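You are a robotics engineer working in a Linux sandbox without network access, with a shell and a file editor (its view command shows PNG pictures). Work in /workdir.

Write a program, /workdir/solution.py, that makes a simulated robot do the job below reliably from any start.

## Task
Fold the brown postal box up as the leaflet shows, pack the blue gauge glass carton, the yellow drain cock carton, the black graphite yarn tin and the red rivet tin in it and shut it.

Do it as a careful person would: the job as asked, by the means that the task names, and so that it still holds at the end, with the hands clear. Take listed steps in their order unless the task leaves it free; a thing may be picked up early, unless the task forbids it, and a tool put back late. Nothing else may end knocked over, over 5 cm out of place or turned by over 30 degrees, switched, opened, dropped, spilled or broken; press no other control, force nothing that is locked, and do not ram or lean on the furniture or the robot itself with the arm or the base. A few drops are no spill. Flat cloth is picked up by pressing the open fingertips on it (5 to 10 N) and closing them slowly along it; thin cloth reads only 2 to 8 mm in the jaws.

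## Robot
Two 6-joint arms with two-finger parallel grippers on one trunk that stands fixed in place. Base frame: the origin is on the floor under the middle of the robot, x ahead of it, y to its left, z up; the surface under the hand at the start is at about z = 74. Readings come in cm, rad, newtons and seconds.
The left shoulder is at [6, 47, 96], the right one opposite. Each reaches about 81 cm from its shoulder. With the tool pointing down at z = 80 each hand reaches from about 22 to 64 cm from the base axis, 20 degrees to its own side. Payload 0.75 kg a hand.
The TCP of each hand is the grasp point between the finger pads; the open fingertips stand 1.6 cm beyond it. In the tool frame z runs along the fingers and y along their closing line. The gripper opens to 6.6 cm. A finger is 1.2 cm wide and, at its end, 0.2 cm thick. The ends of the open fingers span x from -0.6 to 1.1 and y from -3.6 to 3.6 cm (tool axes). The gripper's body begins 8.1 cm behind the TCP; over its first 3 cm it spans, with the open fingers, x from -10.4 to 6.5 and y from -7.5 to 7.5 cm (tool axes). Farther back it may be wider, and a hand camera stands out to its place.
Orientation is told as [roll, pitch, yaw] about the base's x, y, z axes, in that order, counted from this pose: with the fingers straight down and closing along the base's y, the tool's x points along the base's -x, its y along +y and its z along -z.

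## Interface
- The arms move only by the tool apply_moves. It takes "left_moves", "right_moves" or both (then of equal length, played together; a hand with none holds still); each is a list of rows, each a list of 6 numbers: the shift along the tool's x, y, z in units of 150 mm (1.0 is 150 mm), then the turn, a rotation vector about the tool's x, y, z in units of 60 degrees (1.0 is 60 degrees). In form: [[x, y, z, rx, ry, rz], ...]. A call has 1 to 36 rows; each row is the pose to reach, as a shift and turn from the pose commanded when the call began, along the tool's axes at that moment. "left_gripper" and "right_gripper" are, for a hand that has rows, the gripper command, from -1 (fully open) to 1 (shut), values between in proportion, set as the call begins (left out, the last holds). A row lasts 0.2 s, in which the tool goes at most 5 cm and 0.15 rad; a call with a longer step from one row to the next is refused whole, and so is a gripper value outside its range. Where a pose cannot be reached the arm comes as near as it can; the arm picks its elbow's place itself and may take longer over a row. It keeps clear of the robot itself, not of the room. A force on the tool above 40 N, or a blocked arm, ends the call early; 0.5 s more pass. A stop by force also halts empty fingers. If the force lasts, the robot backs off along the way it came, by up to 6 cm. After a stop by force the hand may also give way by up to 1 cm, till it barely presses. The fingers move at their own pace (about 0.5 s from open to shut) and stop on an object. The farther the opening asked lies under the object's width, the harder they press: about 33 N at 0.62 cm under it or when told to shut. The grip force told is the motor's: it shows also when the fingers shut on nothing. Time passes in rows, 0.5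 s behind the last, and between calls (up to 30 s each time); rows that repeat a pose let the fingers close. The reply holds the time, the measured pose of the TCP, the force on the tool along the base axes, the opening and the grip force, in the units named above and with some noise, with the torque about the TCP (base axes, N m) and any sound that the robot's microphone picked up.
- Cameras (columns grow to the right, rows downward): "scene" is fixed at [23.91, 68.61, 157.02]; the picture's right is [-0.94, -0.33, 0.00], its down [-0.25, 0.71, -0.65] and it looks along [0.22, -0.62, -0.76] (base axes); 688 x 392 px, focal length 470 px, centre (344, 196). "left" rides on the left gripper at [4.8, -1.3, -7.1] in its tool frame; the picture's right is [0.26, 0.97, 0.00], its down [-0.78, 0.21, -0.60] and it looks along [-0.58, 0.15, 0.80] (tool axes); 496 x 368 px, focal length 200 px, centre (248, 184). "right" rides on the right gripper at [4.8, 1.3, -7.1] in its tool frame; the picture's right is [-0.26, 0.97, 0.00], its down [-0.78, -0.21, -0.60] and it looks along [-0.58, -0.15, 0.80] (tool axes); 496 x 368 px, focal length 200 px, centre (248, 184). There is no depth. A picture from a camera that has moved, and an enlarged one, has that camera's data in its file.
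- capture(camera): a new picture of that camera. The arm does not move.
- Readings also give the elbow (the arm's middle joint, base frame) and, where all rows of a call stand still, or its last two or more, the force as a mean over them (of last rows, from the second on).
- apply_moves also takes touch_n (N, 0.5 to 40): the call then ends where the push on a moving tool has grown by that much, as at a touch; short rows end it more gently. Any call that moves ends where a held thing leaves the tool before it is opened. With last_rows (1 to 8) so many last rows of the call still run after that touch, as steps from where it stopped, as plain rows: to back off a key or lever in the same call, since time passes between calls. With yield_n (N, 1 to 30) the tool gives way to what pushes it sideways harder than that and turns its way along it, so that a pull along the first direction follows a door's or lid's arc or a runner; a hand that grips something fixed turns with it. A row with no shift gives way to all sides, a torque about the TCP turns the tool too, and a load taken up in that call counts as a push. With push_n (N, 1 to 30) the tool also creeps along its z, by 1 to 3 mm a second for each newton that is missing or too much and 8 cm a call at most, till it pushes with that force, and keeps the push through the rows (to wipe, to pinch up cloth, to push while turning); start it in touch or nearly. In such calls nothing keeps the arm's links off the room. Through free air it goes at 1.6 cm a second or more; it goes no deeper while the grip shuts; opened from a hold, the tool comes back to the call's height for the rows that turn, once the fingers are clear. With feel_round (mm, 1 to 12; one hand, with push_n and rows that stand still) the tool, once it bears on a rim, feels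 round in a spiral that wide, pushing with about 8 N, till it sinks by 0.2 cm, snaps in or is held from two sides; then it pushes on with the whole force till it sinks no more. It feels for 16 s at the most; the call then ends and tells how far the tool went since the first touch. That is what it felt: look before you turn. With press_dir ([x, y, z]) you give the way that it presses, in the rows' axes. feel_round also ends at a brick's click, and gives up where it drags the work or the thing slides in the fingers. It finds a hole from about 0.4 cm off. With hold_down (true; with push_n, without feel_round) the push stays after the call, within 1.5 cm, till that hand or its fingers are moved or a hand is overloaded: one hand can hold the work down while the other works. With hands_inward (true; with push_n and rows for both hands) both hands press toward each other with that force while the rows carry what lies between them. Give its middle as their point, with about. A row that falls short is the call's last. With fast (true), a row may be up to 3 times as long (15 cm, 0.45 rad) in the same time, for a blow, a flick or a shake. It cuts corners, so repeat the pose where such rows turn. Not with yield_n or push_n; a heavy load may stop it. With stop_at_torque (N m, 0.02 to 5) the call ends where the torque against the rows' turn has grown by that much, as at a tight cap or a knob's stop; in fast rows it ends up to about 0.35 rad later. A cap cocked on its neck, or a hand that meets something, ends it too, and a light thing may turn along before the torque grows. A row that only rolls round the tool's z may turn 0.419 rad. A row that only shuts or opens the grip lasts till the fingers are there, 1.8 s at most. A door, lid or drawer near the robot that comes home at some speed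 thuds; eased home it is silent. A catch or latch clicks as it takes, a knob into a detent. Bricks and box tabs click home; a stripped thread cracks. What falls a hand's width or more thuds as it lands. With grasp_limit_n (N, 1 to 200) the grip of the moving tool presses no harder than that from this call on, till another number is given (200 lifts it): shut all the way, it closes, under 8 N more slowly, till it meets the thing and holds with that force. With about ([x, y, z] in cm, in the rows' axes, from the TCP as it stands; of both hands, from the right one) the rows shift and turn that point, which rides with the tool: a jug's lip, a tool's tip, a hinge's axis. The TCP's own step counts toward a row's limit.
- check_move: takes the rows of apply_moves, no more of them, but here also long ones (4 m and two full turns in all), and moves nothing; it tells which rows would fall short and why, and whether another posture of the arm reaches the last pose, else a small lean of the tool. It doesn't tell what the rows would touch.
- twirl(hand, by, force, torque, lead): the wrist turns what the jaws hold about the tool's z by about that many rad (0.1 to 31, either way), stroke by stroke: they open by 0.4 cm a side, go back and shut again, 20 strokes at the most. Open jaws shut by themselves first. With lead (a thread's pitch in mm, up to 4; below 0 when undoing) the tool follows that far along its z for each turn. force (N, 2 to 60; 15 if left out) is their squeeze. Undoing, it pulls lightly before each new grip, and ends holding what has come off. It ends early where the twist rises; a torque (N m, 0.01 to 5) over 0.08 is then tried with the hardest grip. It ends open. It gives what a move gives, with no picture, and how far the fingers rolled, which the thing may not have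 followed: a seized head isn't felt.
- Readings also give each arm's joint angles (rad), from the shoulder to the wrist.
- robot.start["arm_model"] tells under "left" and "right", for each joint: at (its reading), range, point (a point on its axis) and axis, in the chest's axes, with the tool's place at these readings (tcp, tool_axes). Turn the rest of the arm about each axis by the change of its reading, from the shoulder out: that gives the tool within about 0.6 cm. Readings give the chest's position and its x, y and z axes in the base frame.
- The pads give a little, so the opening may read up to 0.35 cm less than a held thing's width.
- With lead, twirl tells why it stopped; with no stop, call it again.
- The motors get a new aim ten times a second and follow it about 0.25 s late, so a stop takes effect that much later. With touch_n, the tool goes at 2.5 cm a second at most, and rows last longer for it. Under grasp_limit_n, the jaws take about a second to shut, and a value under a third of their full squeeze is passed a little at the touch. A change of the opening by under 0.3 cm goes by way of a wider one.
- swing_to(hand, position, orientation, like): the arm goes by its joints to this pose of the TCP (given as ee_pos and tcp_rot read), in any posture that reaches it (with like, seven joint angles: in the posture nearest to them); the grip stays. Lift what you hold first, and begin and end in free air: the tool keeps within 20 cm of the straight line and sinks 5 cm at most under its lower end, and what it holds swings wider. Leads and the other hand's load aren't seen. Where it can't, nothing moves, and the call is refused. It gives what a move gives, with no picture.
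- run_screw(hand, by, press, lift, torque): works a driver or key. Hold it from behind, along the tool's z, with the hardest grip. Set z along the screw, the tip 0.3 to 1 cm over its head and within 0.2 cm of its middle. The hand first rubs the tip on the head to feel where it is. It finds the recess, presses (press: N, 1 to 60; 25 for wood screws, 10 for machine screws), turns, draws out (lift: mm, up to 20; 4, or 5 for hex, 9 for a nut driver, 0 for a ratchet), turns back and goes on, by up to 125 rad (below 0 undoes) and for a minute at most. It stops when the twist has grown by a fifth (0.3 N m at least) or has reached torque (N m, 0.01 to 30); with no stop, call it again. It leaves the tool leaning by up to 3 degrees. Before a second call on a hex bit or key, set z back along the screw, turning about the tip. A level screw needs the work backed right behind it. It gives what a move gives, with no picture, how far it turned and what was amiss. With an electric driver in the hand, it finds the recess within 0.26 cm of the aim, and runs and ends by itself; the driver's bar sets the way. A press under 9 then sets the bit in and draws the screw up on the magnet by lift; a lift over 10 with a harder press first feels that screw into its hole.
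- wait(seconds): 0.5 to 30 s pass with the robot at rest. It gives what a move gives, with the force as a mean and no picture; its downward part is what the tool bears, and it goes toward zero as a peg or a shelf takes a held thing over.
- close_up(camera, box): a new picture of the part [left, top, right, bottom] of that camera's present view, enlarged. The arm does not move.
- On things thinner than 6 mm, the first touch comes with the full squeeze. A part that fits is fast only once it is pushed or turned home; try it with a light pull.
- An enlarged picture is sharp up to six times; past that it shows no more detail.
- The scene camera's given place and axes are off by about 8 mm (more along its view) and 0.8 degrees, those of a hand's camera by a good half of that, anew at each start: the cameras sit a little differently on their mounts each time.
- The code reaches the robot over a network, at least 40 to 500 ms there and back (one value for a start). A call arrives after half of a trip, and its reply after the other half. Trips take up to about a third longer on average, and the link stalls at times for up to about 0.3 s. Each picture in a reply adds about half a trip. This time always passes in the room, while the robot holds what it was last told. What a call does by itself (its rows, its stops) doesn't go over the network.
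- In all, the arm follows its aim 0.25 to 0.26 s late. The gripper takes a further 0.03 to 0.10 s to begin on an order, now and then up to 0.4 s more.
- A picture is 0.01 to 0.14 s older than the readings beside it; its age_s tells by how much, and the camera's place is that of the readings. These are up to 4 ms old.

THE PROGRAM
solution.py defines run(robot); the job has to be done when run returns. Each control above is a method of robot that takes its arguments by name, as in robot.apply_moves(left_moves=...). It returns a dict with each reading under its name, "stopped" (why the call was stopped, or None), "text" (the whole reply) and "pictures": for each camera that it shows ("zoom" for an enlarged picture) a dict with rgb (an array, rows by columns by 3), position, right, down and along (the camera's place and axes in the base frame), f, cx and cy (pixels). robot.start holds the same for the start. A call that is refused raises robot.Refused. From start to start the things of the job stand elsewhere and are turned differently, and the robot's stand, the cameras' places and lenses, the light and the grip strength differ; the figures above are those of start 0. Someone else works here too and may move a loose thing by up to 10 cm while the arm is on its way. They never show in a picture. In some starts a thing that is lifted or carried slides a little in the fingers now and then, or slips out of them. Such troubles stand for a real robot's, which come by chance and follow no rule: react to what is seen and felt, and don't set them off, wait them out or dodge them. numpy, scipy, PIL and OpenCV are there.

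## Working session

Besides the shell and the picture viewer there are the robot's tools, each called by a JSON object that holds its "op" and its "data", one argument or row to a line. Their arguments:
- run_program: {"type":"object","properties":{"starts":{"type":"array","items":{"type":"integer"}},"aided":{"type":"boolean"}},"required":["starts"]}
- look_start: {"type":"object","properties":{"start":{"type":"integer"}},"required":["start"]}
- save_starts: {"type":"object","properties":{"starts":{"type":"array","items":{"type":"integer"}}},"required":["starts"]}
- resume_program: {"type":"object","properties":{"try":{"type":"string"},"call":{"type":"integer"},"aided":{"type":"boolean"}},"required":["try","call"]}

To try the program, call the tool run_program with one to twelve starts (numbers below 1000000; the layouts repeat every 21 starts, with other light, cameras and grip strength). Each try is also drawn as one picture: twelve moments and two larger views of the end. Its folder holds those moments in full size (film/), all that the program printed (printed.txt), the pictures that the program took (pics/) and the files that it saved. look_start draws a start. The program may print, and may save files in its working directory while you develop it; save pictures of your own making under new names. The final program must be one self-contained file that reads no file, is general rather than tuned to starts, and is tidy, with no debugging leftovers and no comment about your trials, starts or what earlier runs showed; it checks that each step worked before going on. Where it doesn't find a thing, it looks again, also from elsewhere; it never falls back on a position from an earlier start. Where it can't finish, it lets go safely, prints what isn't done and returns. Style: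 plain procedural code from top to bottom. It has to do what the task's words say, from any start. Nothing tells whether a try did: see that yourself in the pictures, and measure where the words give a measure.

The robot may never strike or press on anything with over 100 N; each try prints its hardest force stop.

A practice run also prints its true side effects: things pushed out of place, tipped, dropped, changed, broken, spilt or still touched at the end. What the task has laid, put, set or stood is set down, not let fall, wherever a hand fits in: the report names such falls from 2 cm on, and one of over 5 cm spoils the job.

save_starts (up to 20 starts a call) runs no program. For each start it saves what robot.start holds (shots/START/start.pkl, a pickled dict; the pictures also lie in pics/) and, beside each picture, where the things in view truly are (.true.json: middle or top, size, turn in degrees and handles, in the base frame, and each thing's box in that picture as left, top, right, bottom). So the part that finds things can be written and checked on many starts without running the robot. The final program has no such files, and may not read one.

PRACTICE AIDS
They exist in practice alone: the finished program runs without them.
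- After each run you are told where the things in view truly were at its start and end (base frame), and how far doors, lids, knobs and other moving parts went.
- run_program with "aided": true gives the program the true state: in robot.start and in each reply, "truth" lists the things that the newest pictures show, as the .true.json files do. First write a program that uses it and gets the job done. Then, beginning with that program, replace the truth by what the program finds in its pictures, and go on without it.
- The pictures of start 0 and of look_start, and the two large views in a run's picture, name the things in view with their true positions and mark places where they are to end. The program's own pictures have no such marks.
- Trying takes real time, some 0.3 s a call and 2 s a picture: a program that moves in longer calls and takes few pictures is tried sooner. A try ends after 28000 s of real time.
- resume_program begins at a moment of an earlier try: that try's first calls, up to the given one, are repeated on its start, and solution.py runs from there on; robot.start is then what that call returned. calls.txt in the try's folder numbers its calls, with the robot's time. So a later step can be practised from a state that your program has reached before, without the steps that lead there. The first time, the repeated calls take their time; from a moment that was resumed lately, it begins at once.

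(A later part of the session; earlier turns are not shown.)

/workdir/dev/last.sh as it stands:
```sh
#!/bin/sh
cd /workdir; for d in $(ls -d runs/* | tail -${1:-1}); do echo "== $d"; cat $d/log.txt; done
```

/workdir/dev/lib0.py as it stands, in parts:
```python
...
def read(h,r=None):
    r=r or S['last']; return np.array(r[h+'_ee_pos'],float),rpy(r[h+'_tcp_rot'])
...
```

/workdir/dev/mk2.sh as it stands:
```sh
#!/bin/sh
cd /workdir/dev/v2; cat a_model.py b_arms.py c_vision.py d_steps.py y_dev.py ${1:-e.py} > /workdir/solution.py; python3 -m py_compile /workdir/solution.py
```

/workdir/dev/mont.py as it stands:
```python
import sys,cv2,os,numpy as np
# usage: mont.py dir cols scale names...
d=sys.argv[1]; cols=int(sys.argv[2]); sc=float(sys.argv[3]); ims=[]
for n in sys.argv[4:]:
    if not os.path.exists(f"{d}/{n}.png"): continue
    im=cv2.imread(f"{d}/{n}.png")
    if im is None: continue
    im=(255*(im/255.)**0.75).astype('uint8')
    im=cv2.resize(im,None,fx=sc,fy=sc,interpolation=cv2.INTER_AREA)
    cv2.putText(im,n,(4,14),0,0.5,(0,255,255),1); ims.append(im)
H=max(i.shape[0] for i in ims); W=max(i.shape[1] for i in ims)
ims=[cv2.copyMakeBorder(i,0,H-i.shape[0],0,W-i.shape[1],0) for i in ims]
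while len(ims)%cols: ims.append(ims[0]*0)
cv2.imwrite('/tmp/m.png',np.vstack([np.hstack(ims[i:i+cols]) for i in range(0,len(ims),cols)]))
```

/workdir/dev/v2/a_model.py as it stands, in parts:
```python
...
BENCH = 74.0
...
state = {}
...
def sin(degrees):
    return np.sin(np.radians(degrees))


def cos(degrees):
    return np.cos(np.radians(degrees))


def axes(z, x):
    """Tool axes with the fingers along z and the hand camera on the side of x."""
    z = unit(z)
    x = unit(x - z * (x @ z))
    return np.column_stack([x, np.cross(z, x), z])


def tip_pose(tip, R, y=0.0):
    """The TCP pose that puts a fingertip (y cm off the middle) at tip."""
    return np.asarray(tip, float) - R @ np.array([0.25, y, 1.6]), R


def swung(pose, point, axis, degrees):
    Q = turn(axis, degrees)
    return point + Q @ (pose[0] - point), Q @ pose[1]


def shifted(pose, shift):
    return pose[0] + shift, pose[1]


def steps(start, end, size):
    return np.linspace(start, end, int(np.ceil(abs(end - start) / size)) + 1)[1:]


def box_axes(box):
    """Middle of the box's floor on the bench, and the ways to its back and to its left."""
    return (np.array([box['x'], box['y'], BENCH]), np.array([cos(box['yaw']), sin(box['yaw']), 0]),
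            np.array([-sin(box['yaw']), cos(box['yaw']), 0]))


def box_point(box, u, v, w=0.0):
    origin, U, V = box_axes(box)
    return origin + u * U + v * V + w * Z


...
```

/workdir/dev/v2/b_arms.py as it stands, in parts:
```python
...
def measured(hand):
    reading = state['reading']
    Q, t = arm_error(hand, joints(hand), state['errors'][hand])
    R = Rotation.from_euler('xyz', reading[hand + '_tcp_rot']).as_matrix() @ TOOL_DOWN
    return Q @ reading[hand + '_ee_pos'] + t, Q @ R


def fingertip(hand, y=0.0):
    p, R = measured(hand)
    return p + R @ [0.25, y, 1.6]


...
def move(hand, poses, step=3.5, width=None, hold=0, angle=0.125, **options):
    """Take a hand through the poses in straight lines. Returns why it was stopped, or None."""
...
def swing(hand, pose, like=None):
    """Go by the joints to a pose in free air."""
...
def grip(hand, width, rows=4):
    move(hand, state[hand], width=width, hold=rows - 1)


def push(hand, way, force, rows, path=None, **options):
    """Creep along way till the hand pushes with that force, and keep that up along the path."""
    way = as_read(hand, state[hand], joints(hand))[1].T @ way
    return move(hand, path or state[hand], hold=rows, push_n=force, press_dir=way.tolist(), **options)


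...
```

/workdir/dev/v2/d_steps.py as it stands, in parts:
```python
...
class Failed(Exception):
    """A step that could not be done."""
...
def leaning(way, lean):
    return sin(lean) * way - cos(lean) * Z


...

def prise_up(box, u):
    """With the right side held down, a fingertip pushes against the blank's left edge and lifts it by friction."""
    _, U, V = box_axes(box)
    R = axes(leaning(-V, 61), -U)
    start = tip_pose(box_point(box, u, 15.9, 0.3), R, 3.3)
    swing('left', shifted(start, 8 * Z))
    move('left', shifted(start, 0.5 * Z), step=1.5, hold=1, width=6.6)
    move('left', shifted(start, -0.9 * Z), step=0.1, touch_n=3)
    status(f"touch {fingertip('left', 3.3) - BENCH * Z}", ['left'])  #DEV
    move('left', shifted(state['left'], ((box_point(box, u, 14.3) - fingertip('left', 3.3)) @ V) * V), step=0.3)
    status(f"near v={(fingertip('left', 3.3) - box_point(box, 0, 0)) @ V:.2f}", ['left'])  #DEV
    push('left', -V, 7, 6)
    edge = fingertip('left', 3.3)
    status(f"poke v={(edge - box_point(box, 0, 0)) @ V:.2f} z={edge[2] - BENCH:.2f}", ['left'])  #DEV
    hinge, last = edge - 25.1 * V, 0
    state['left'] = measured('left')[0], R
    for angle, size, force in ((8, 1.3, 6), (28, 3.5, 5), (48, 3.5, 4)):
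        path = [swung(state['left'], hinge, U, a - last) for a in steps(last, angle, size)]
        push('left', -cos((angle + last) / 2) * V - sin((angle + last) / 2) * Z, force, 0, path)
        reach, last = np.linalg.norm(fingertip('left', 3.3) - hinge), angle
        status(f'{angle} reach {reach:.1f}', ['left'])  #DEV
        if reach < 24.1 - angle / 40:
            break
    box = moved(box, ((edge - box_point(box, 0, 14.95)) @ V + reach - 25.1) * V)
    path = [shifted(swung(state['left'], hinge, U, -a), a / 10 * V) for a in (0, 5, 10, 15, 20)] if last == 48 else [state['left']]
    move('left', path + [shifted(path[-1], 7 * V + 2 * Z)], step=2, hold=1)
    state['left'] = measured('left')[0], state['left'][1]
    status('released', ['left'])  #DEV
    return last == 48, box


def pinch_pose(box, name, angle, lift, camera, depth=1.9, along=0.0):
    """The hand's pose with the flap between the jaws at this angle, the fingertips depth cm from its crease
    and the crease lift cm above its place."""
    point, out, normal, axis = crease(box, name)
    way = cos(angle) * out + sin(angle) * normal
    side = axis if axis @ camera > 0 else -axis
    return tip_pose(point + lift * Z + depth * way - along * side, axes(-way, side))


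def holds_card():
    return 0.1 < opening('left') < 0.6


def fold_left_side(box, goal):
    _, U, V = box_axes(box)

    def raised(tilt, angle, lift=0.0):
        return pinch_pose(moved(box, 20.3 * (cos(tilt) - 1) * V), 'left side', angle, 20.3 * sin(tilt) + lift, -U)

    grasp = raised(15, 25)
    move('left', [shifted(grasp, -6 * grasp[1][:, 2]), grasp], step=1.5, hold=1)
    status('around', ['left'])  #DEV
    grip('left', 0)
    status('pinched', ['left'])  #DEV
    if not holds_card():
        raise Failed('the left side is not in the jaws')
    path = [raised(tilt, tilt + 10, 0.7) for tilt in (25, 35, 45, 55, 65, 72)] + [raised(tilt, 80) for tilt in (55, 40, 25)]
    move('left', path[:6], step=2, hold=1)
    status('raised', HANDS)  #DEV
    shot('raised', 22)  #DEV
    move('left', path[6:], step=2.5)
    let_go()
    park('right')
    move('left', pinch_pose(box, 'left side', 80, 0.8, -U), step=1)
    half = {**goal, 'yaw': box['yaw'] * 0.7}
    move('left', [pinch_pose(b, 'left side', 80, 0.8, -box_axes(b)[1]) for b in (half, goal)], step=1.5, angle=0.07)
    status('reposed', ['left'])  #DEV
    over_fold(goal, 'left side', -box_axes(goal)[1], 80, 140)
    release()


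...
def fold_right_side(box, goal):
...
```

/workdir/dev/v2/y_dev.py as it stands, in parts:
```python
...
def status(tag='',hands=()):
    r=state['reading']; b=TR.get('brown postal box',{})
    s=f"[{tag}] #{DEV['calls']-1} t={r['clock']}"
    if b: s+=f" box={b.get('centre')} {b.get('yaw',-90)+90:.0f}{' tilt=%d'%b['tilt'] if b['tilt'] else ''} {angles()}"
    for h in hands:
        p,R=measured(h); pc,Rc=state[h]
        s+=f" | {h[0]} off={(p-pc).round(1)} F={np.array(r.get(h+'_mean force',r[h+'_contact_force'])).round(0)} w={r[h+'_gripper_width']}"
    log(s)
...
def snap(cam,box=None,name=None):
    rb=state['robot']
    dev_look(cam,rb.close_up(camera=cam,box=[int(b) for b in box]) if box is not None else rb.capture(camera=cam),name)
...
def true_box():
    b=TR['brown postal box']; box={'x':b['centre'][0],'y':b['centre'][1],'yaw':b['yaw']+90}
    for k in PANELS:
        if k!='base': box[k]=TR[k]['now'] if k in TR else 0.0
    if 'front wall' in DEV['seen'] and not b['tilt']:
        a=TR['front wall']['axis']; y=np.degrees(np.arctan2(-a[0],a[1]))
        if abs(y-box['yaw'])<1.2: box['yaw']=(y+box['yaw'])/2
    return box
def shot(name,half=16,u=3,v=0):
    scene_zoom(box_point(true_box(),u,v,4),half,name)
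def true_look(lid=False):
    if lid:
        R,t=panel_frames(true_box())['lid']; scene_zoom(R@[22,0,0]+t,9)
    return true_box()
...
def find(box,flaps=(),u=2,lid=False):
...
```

View /tmp/m.png

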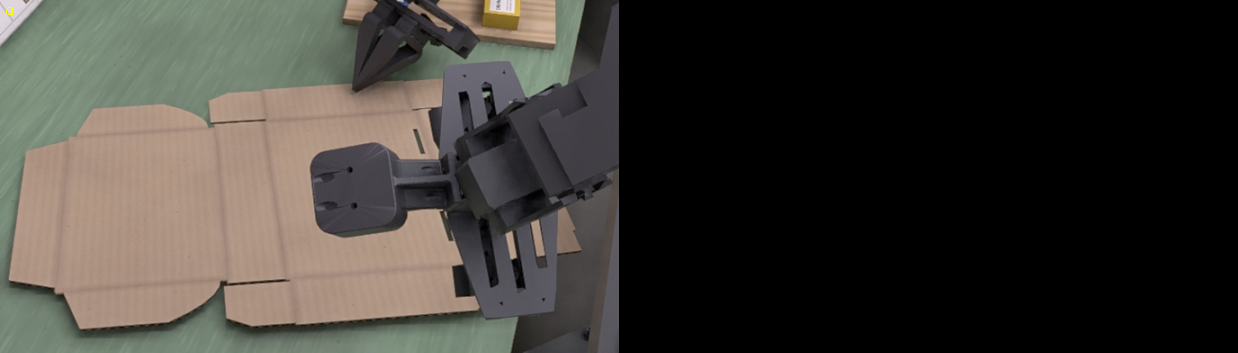

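```bash
cd /workdir/dev/v2; cat > e.py <<'EOF'
RESUME='/workdir/runs/031_start10'
def lift(box,u,plan,back):
    _, U, V = box_axes(box)
    R = axes(leaning(-V, 61), -U)
    start = tip_pose(box_point(box, u, 15.9, 0.3), R, 3.3)
    swing('left', shifted(start, 8 * Z))
    move('left', shifted(start, 0.5 * Z), step=1.5, hold=1, width=6.6)
    move('left', shifted(start, -0.9 * Z), step=0.1, touch_n=3)
    move('left', shifted(state['left'], ((box_point(box, u, 14.3) - fingertip('left', 3.3)) @ V) * V), step=0.3)
    push('left', -V, 7, 3)
    edge = fingertip('left', 3.3); hinge, last = edge - 25.1 * V, 0
    state['left'] = measured('left')[0], R
    for angle, size, force,hold in plan:
        path = [swung(state['left'], hinge, U, a - last) for a in steps(last, angle, size)]
        push('left', -cos((angle + last) / 2) * V - sin((angle + last) / 2) * Z, force, hold, path)
        reach, last = np.linalg.norm(fingertip('left', 3.3) - hinge), angle
        status(f'{angle} reach {reach:.1f}', ['left'])
    path = [shifted(swung(state['left'], hinge, U, -a), a / back * 2.5 * V) for a in np.linspace(0,back,8)]
    move('left', path + [shifted(path[-1], 4 * V + 2 * Z)], step=2, hold=1)
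    status(f"released ls={TR['left side']['now']} z={TR['left side']['centre'][2]} rs={TR['right side']['now']} hold v={(fingertip('right')-box_point(true_box(),0,0))@V:.1f}")
def body():
    push('right',-Z,24,5,hold_down=True); status('hold',['right'])
    lift(true_look(),-3,((8,1.3,6,0),(28,3.5,6,0),(32,1.5,11,3),(34,1.5,14,3)),20)
    shot('a')
    box=true_look(); _, U, V = box_axes(box); R = axes(leaning(-V, 61), -U)
    start = tip_pose(box_point(box, -3, 16.2, 0.35), R, 3.3)
    swing('left', shifted(start, 6 * Z))
    move('left', start, step=1.5, hold=1)
    move('left', shifted(start,-2.2*V), step=0.5, hold=1); status('under',['left']); snap('left',name='b')
    move('left', [shifted(start,-3.2*V+1.5*Z),shifted(start,-4.4*V+3*Z)], step=0.5, hold=1); status('under',['left']); snap('left',name='c')
    grip('left',0); status('pinched',['left']); shot('d')
EOF
sh ../mk2.sh
```

```text
(no output)
```

{"op": "resume_program", "data": {
  "try": "031_start10",
  "call": 63,
  "aided": true
}}

```text
start 10: the program ran to its end; ended at 124 s after 20 calls; force stops 1, the hardest at 40 N; side effects: post box right side is still touched; post box left side is still touched; picture: runs/033_start10/film.png
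truly, at the start (base frame, cm): brown postal box middle [42.6, 28.2, 74.1], turned -63.0 degrees; blue gauge glass carton middle [43.2, -1.3, 76.0], turned -82.0 degrees; brown postal box inside top [42.8, 28.2, 74.3], turned -63.0 degrees; yellow drain cock carton middle [31.6, -2.5, 76.0], turned -82.0 degrees; black graphite yarn tin middle [44.5, -10.4, 75.9], turned -82.0 degrees; red rivet tin middle [32.9, -11.6, 75.9], turned -82.0 degrees; order board middle [37.6, -5.9, 74.5], turned -82.0 degrees; brown postal box front wall middle [33.6, 23.6, 74.1], turned to -0.0 degrees (shut 90.0, open 0.0); brown postal box wall top middle [31.2, 22.3, 74.1], turned to -0.0 degrees (shut 90.0, open 0.0); brown postal box inner wall middle [28.8, 21.1, 74.1], turned to -0.0 degrees (shut 90.0, open 0.0); brown postal box right front ear middle [39.2, 12.3, 74.1], turned to -0.0 degrees (shut 90.0, open 0.0); brown postal box right side middle [48.3, 17.0, 74.1], turned to 0.0 degrees (shut 90.0, open 0.0); brown postal box left front ear middle [27.8, 34.7, 74.1], turned to -0.0 degrees (shut 90.0, open 0.0); brown postal box left side middle [36.9, 39.4, 74.1], turned to 0.0 degrees (shut 90.0, open 0.0); brown postal box back wall middle [51.6, 32.7, 74.1], turned to -0.0 degrees (shut 90.0, open 0.0); brown postal box right back ear middle [57.2, 21.5, 74.1], turned to 0.0 degrees (shut 90.0, open 0.0)
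truly, at the end (base frame, cm): brown postal box middle [39.1, 27.8, 76.8], turned -63.0 degrees; blue gauge glass carton middle [43.2, -1.3, 76.0], turned -82.0 degrees; brown postal box inside top [39.2, 27.9, 76.9], turned -63.0 degrees; yellow drain cock carton middle [31.6, -2.5, 76.0], turned -82.0 degrees; red rivet tin middle [32.9, -11.6, 75.9], turned -82.0 degrees; brown postal box left side middle [33.7, 38.5, 80.4], turned to 15.0 degrees (shut 90.0, open 0.0); brown postal box right side middle [44.6, 16.9, 74.2], turned to 11.7 degrees (shut 90.0, open 0.0); brown postal box left front ear middle [24.5, 33.9, 80.3], turned to -0.4 degrees (shut 90.0, open 0.0); brown postal box right front ear middle [35.4, 12.3, 74.3], turned to 0.4 degrees (shut 90.0, open 0.0); brown postal box left back ear middle [42.6, 43.0, 80.4], turned to -0.1 degrees (shut 90.0, open 0.0); brown postal box right back ear middle [53.5, 21.4, 74.3], turned to 0.2 degrees (shut 90.0, open 0.0); brown postal box front wall middle [30.1, 23.3, 76.8], turned to 0.1 degrees (shut 90.0, open 0.0); brown postal box wall top middle [27.6, 22.1, 76.8], turned to -0.0 degrees (shut 90.0, open 0.0); brown postal box back wall middle [48.1, 32.4, 76.9], turned to 2.7 degrees (shut 90.0, open 0.0); brown postal box inner wall middle [25.2, 20.9, 76.8], turned to -0.0 degrees (shut 90.0, open 0.0); order board middle [37.6, -5.9, 74.5], turned -82.0 degrees
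truly, parts that move: brown postal box front wall turns from 90 (shut) to 0 (open) degrees: -0 at the start, -0 to 0.7 on the way, 0.1 at the end; brown postal box wall top turns from 90 (shut) to 0 (open) degrees: -0 at the start, -0 to -0 on the way, -0 at the end; brown postal box inner wall turns from 90 (shut) to 0 (open) degrees: -0 at the start, -0 to -0 on the way, -0 at the end; brown postal box right front ear turns from 90 (shut) to 0 (open) degrees: -0 at the start, -0 to 0.4 on the way, 0.4 at the end; brown postal box right side turns from 90 (shut) to 0 (open) degrees: 0 at the start, -0.1 to 24.3 on the way, 11.7 at the end; brown postal box left front ear turns from 90 (shut) to 0 (open) degrees: -0 at the start, -0.4 to -0 on the way, -0.4 at the end; brown postal box left side turns from 90 (shut) to 0 (open) degrees: 0 at the start, 0 to 31.6 on the way, 15 at the end; brown postal box back wall turns from 90 (shut) to 0 (open) degrees: -0 at the start, -0 to 6.6 on the way, 2.7 at the end
```

```bash
cd /workdir; sh /workdir/dev/last.sh; python3 dev/mont.py $(ls -d runs/* | tail -1) 2 0.8 a b c d
```

```text
== runs/033_start10
resumed 89.8 89.8
[hold] #64 t=91.8 box=[38.9, 28.4, 74.2] 26  | r off=[ 0.6  1.1 -0.9] F=[-4. -8. 20.] w=0.01
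[8 reach 25.0] #70 t=103.8 box=[39.0, 28.3, 75.4] 26 tilt=7 ls=3 rs=7 bw=2 | l off=[ 0.1 -0.  -0.2] F=[  0.   9. -11.] w=6.58
[28 reach 24.8] #71 t=105.8 box=[39.3, 27.5, 78.3] 27 tilt=24 ls=9 rs=23 bw=6 | l off=[-0.2  0.  -0.9] F=[-4.  8. -5.] w=6.58
[32 reach 24.3] #72 t=107.8 box=[39.3, 27.4, 78.4] 26 tilt=25 ls=32 rs=24 bw=7 | l off=[ 0.1 -0.6 -0.8] F=[-8.  9.  0.] w=6.58
[34 reach 22.3] #73 t=109.5 box=[38.9, 28.3, 74.5] 26 tilt=2 ls=13 rs=2 | l off=[ 0.6 -2.3 -1.6] F=[-7.  3.  0.] w=6.58
  !! short left [ 0.79 -2.47 -1.42] 1deg goal [28.01 44.79 85.95] #74
[released ls=12.9 z=75.6 rs=2.1 hold v=-13.2] #74 t=112.8 box=[38.9, 28.3, 74.5] 26 tilt=2 ls=13 rs=2
  !! STOP left #78 stopped in row 5 (left hand): the force on the tool passed its limit at 40 N (the readings are from 
[under] #78 t=117.8 box=[38.9, 28.3, 74.5] 26 tilt=2 ls=13 rs=2 | l off=[0. 0. 0.] F=[ 3. -0. -2.] w=6.57
[under] #80 t=121.2 box=[39.0, 28.1, 75.3] 27 tilt=6 ls=14 rs=6 | l off=[-0.   0.1 -0.2] F=[  4.   3. -12.] w=6.62
[pinched] #82 t=123.5 box=[39.1, 27.8, 76.8] 27 tilt=14 ls=15 rs=12 bw=3 | l off=[-0.1  0.1 -0.2] F=[ 3.  3. -7.] w=0.17
```

View /tmp/m.png

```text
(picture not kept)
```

```bash
cd /workdir/dev/v2; python3 - <<'EOF'
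s=open('d_steps.py').read()
a=s.index("def prise_up"); b=s.index("def pinch_pose")
s=s[:a]+'''def prise_up(box, u):
    """With the right side held down, a fingertip pushes against the blank's left edge, lifts it by friction
    and bends the left side, so that its edge stays off the bench. Returns whether the finger kept its hold."""
    _, U, V = box_axes(box)
    R = axes(leaning(-V, 61), -U)
    start = tip_pose(box_point(box, u, 15.8, 0.3), R, 3.3)
    swing('left', shifted(start, 8 * Z))
    move('left', shifted(start, 0.5 * Z), step=1.5, hold=1, width=6.6)
    move('left', shifted(start, -0.9 * Z), step=0.1, touch_n=3)
    gap = (fingertip('left', 3.3) - box_point(box, u, 14.3)) @ V
    move('left', shifted(state['left'], 0.1 * Z - gap * V), step=0.3)
    push('left', -V, 7, 3)
    edge = fingertip('left', 3.3)
    status(f"poke v={(edge - box_point(box, 0, 0)) @ V:.2f} z={edge[2] - BENCH:.2f}", ['left'])  #DEV
    hinge, last = edge - 25.1 * V, 0
    state['left'] = measured('left')[0], R
    for angle, size, force, rows in ((8, 1.3, 6, 0), (28, 3.5, 6, 0), (32, 1.5, 10, 2)):
        path = [swung(state['left'], hinge, U, a - last) for a in steps(last, angle, size)]
        push('left', -cos((angle + last) / 2) * V - sin((angle + last) / 2) * Z, force, rows, path)
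        reach, last = np.linalg.norm(fingertip('left', 3.3) - hinge), angle
        status(f'{angle} reach {reach:.1f}', ['left'])  #DEV
        if reach < 24.0:
            break
    path = [shifted(swung(state['left'], hinge, U, -a * last / 32), a / 6 * V) for a in (5, 10, 15, 20)]
    move('left', path + [shifted(path[-1], 5 * V + 3 * Z)], step=2)
    status('released', ['left'])  #DEV
    return last == 32


'''+s[b:]
a=s.index("    grasp = raised(15, 25)"); b=s.index("    status('around', ['left'])")
s=s[:a]+'''    R = axes(leaning(-V, 61), -U)
    path = [tip_pose(box_point(box, 0, v, w), R, 3.3) for v, w in ((16.3, 0.85), (13.6, 0.85), (12.6, 1.6), (11.9, 2.4))]
    swing('left', shifted(path[0], 7 * Z))
    move('left', path[0], step=1.5, hold=1, width=6.6)
    move('left', path[1:], step=0.6, hold=1)
'''+s[b:]
s=s.replace("""    status('around', ['left'])  #DEV
    grip('left', 0)
    status('pinched', ['left'])  #DEV
    if not holds_card():
        raise Failed('the left side""","""    status('around', ['left'])  #DEV
    move('left', raised(11, 29, 0.3), step=0.5, hold=3, width=0)
    status('pinched', ['left'])  #DEV
    if not holds_card():
        raise Failed('the left side""")
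open('d_steps.py','w').write(s)
EOF
cat > e.py <<'EOF'
RESUME='/workdir/runs/033_start10'
def body():
    for k in range(3):
        box=true_look()
        if prise_up(box,-3): break
    goal={**box,'x':36,'y':33,'yaw':0}
    fold_left_side(box,goal)
    box=find({**goal,'left side':77,'right side':36},('left side','right side'),lid=True); shot('b')
    goal={**box,'x':35,'y':24,'yaw':0}
    fold_right_side(box,goal)
    box=find({**goal,'left side':77,'right side':77},('left side','right side'),lid=True)
    shot('c'); status('end')
EOF
sh ../mk2.sh
```

```text
(no output)
```

{"op": "resume_program", "data": {
  "try": "033_start10",
  "call": 64,
  "aided": true
}}

```text
start 10: the program ran to its end; ended at 173 s after 42 calls; force stops 0; side effects: none; picture: runs/034_start10/film.png
truly, at the start (base frame, cm): brown postal box middle [42.6, 28.2, 74.1], turned -63.0 degrees; blue gauge glass carton middle [43.2, -1.3, 76.0], turned -82.0 degrees; brown postal box inside top [42.8, 28.2, 74.3], turned -63.0 degrees; yellow drain cock carton middle [31.6, -2.5, 76.0], turned -82.0 degrees; black graphite yarn tin middle [44.5, -10.4, 75.9], turned -82.0 degrees; red rivet tin middle [32.9, -11.6, 75.9], turned -82.0 degrees; order board middle [37.6, -5.9, 74.5], turned -82.0 degrees; brown postal box front wall middle [33.6, 23.6, 74.1], turned to -0.0 degrees (shut 90.0, open 0.0); brown postal box wall top middle [31.2, 22.3, 74.1], turned to -0.0 degrees (shut 90.0, open 0.0); brown postal box inner wall middle [28.8, 21.1, 74.1], turned to -0.0 degrees (shut 90.0, open 0.0); brown postal box right front ear middle [39.2, 12.3, 74.1], turned to -0.0 degrees (shut 90.0, open 0.0); brown postal box right side middle [48.3, 17.0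, 74.1], turned to 0.0 degrees (shut 90.0, open 0.0); brown postal box left front ear middle [27.8, 34.7, 74.1], turned to -0.0 degrees (shut 90.0, open 0.0); brown postal box left side middle [36.9, 39.4, 74.1], turned to 0.0 degrees (shut 90.0, open 0.0); brown postal box back wall middle [51.6, 32.7, 74.1], turned to -0.0 degrees (shut 90.0, open 0.0); brown postal box right back ear middle [57.2, 21.5, 74.1], turned to 0.0 degrees (shut 90.0, open 0.0)
truly, at the end (base frame, cm): brown postal box middle [36.5, 26.1, 74.1], turned -91.0 degrees; blue gauge glass carton middle [43.2, -1.3, 76.0], turned -82.0 degrees; brown postal box inside top [36.7, 26.1, 74.3], turned -91.0 degrees; yellow drain cock carton middle [31.6, -2.5, 76.0], turned -82.0 degrees; black graphite yarn tin middle [44.5, -10.4, 75.9], turned -82.0 degrees; red rivet tin middle [32.9, -11.6, 75.9], turned -82.0 degrees; brown postal box right front ear middle [26.2, 15.3, 76.4], turned to -0.9 degrees (shut 90.0, open 0.0); brown postal box front wall middle [26.4, 26.2, 74.2], turned to 0.1 degrees (shut 90.0, open 0.0); brown postal box wall top middle [23.7, 26.2, 74.2], turned to -0.0 degrees (shut 90.0, open 0.0); brown postal box inner wall middle [21.0, 26.3, 74.2], turned to -0.0 degrees (shut 90.0, open 0.0); brown postal box left front ear middle [26.4, 37.2, 76.4], turned to -1.1 degrees (shut 90.0, open 0.0); brown postal box right side middle [36.4, 15.2, 76.4], turned to 71.8 degrees (shut 90.0, open 0.0); brown postal box left side middle [36.6, 37.0, 76.4], turned to 71.6 degrees (shut 90.0, open 0.0); brown postal box right back ear middle [46.4, 15.1, 76.4], turned to -0.9 degrees (shut 90.0, open 0.0); brown postal box back wall middle [46.6, 26.0, 74.2], turned to 0.1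 degrees (shut 90.0, open 0.0); brown postal box left back ear middle [46.7, 36.9, 76.4], turned to -1.1 degrees (shut 90.0, open 0.0)
truly, parts that move: brown postal box front wall turns from 90 (shut) to 0 (open) degrees: -0 at the start, -0 to 1.1 on the way, 0.1 at the end; brown postal box wall top turns from 90 (shut) to 0 (open) degrees: -0 at the start, -0 to -0 on the way, -0 at the end; brown postal box inner wall turns from 90 (shut) to 0 (open) degrees: -0 at the start, -0 to -0 on the way, -0 at the end; brown postal box right front ear turns from 90 (shut) to 0 (open) degrees: -0 at the start, -4.6 to 0.6 on the way, -0.9 at the end; brown postal box right side turns from 90 (shut) to 0 (open) degrees: 0 at the start, -0.1 to 138.8 on the way, 71.8 at the end; brown postal box left front ear turns from 90 (shut) to 0 (open) degrees: -0 at the start, -2.7 to -0 on the way, -1.1 at the end; brown postal box left side turns from 90 (shut) to 0 (open) degrees: 0 at the start, 0 to 137 on the way, 71.6 at the end; brown postal box back wall turns from 90 (shut) to 0 (open) degrees: -0 at the start, -0.1 to 11.3 on the way, 0.1 at the end
```

```bash
cd /workdir; sh /workdir/dev/last.sh; python3 dev/mont.py $(ls -d runs/* | tail -1) 2 0.8 raised b c
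```

```text
== runs/034_start10
resumed 91.8 91.8
[poke v=14.77 z=0.44] #69 t=101.7 box=[39.0, 28.4, 74.2] 26  | l off=[ 0.   0.5 -0.1] F=[-6. 10. -5.] w=6.61
[8 reach 25.0] #70 t=103.8 box=[39.2, 28.3, 75.4] 26 tilt=7 ls=3 rs=7 bw=2 | l off=[ 0.2 -0.  -0.1] F=[  1.   9. -10.] w=6.61
[28 reach 24.8] #71 t=105.8 box=[39.4, 27.4, 78.3] 26 tilt=24 ls=10 rs=24 bw=6 | l off=[-0.1 -0.  -0.9] F=[-5.  8. -4.] w=6.61
[32 reach 24.6] #72 t=107.6 box=[39.5, 27.3, 78.7] 26 tilt=26 ls=19 rs=26 bw=7 | l off=[ 0.  -0.1 -1. ] F=[-8. 11. -1.] w=6.61
[released] #73 t=110.6 box=[39.1, 28.2, 74.4] 26 tilt=2 ls=7 rs=2 | l off=[ 0.1 -1.4 -0.4] F=[-1. -2. -8.] w=6.61
[around] #76 t=116.7 box=[39.1, 28.2, 75.0] 26 tilt=5 ls=8 rs=5 | l off=[-0.2 -0.1 -0.5] F=[  3.   4. -11.] w=6.61
[pinched] #77 t=118.7 box=[38.9, 28.3, 76.1] 26 tilt=11 ls=16 rs=11 bw=3 | l off=[-0.2 -0.7 -0.5] F=[ 8. -9. -4.] w=0.19
[raised] #78 t=123.0 box=[42.0, 22.3, 85.7] 26 tilt=69 ls=14 rs=42 bw=11 | l off=[-0.4  0.4  0.5] F=[-17.  10.  13.] w=0.18 | r off=[ 2.1  0.3 -0.9] F=[ 2.  1. 20.] w=0.01
  !! short right [-0.3  -0.67 -8.35] 3deg goal [41.95 13.65 92.85] #81
[reposed] #84 t=135.4 box=[36.1, 33.2, 74.7] 1 tilt=3 ls=76 rs=20 | l off=[-0.4  0.1 -0.3] F=[-8. -1.  2.] w=0.19
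[left side 140] #85 t=138.6 box=[36.1, 32.7, 74.4] 0 tilt=2 ls=137 rs=20 lfe=-3 lbe=-3 | l off=[-0.3  0.1 -0.2] F=[-6.  4.  5.] w=0.19
[released] #88 t=145.3 box=[35.9, 33.0, 74.1] -1 ls=72 rs=20 | l off=[-0.5 -0.1 -1.1] F=[-0. -1. -8.] w=3.48
   seen 35.6 33.0 -0.8 ls=70 rs=32 78 | true 35.9 33.0 -0.8 ls=72 rs=20
[around] #95 t=154.7 box=[35.9, 33.0, 74.1] -1 ls=72 rs=20 | l off=[-0.4 -0.9  0.2] F=[  8. -18.   9.] w=3.93
[pinched] #96 t=156.4 box=[36.1, 34.2, 74.1] -1 ls=72 rs=30 | l off=[-0.3 -0.  -0. ] F=[ 3. -7.  8.] w=0.3
[right side 140] #97 t=160.8 box=[37.1, 32.6, 74.1] -2 ls=72 rs=139 rfe=-5 rbe=-5 | l off=[0.7 0.2 0.4] F=[ 3.  4. 14.] w=0.18
  !! short left [-0.22  0.74 -2.08] 3deg goal [35.25 11.84 86.08] #101
[released] #101 t=168.9 box=[36.5, 26.1, 74.1] -1 ls=72 rs=72 | l off=[-0.2  0.7 -2.1] F=[ 2. -1. -6.] w=3.47
   seen 36.6 26.1 -0.9 ls=70 rs=70 78 | true 36.5 26.1 -0.8 ls=72 rs=72
[end] #106 t=172.0 box=[36.5, 26.1, 74.1] -1 ls=72 rs=72
```

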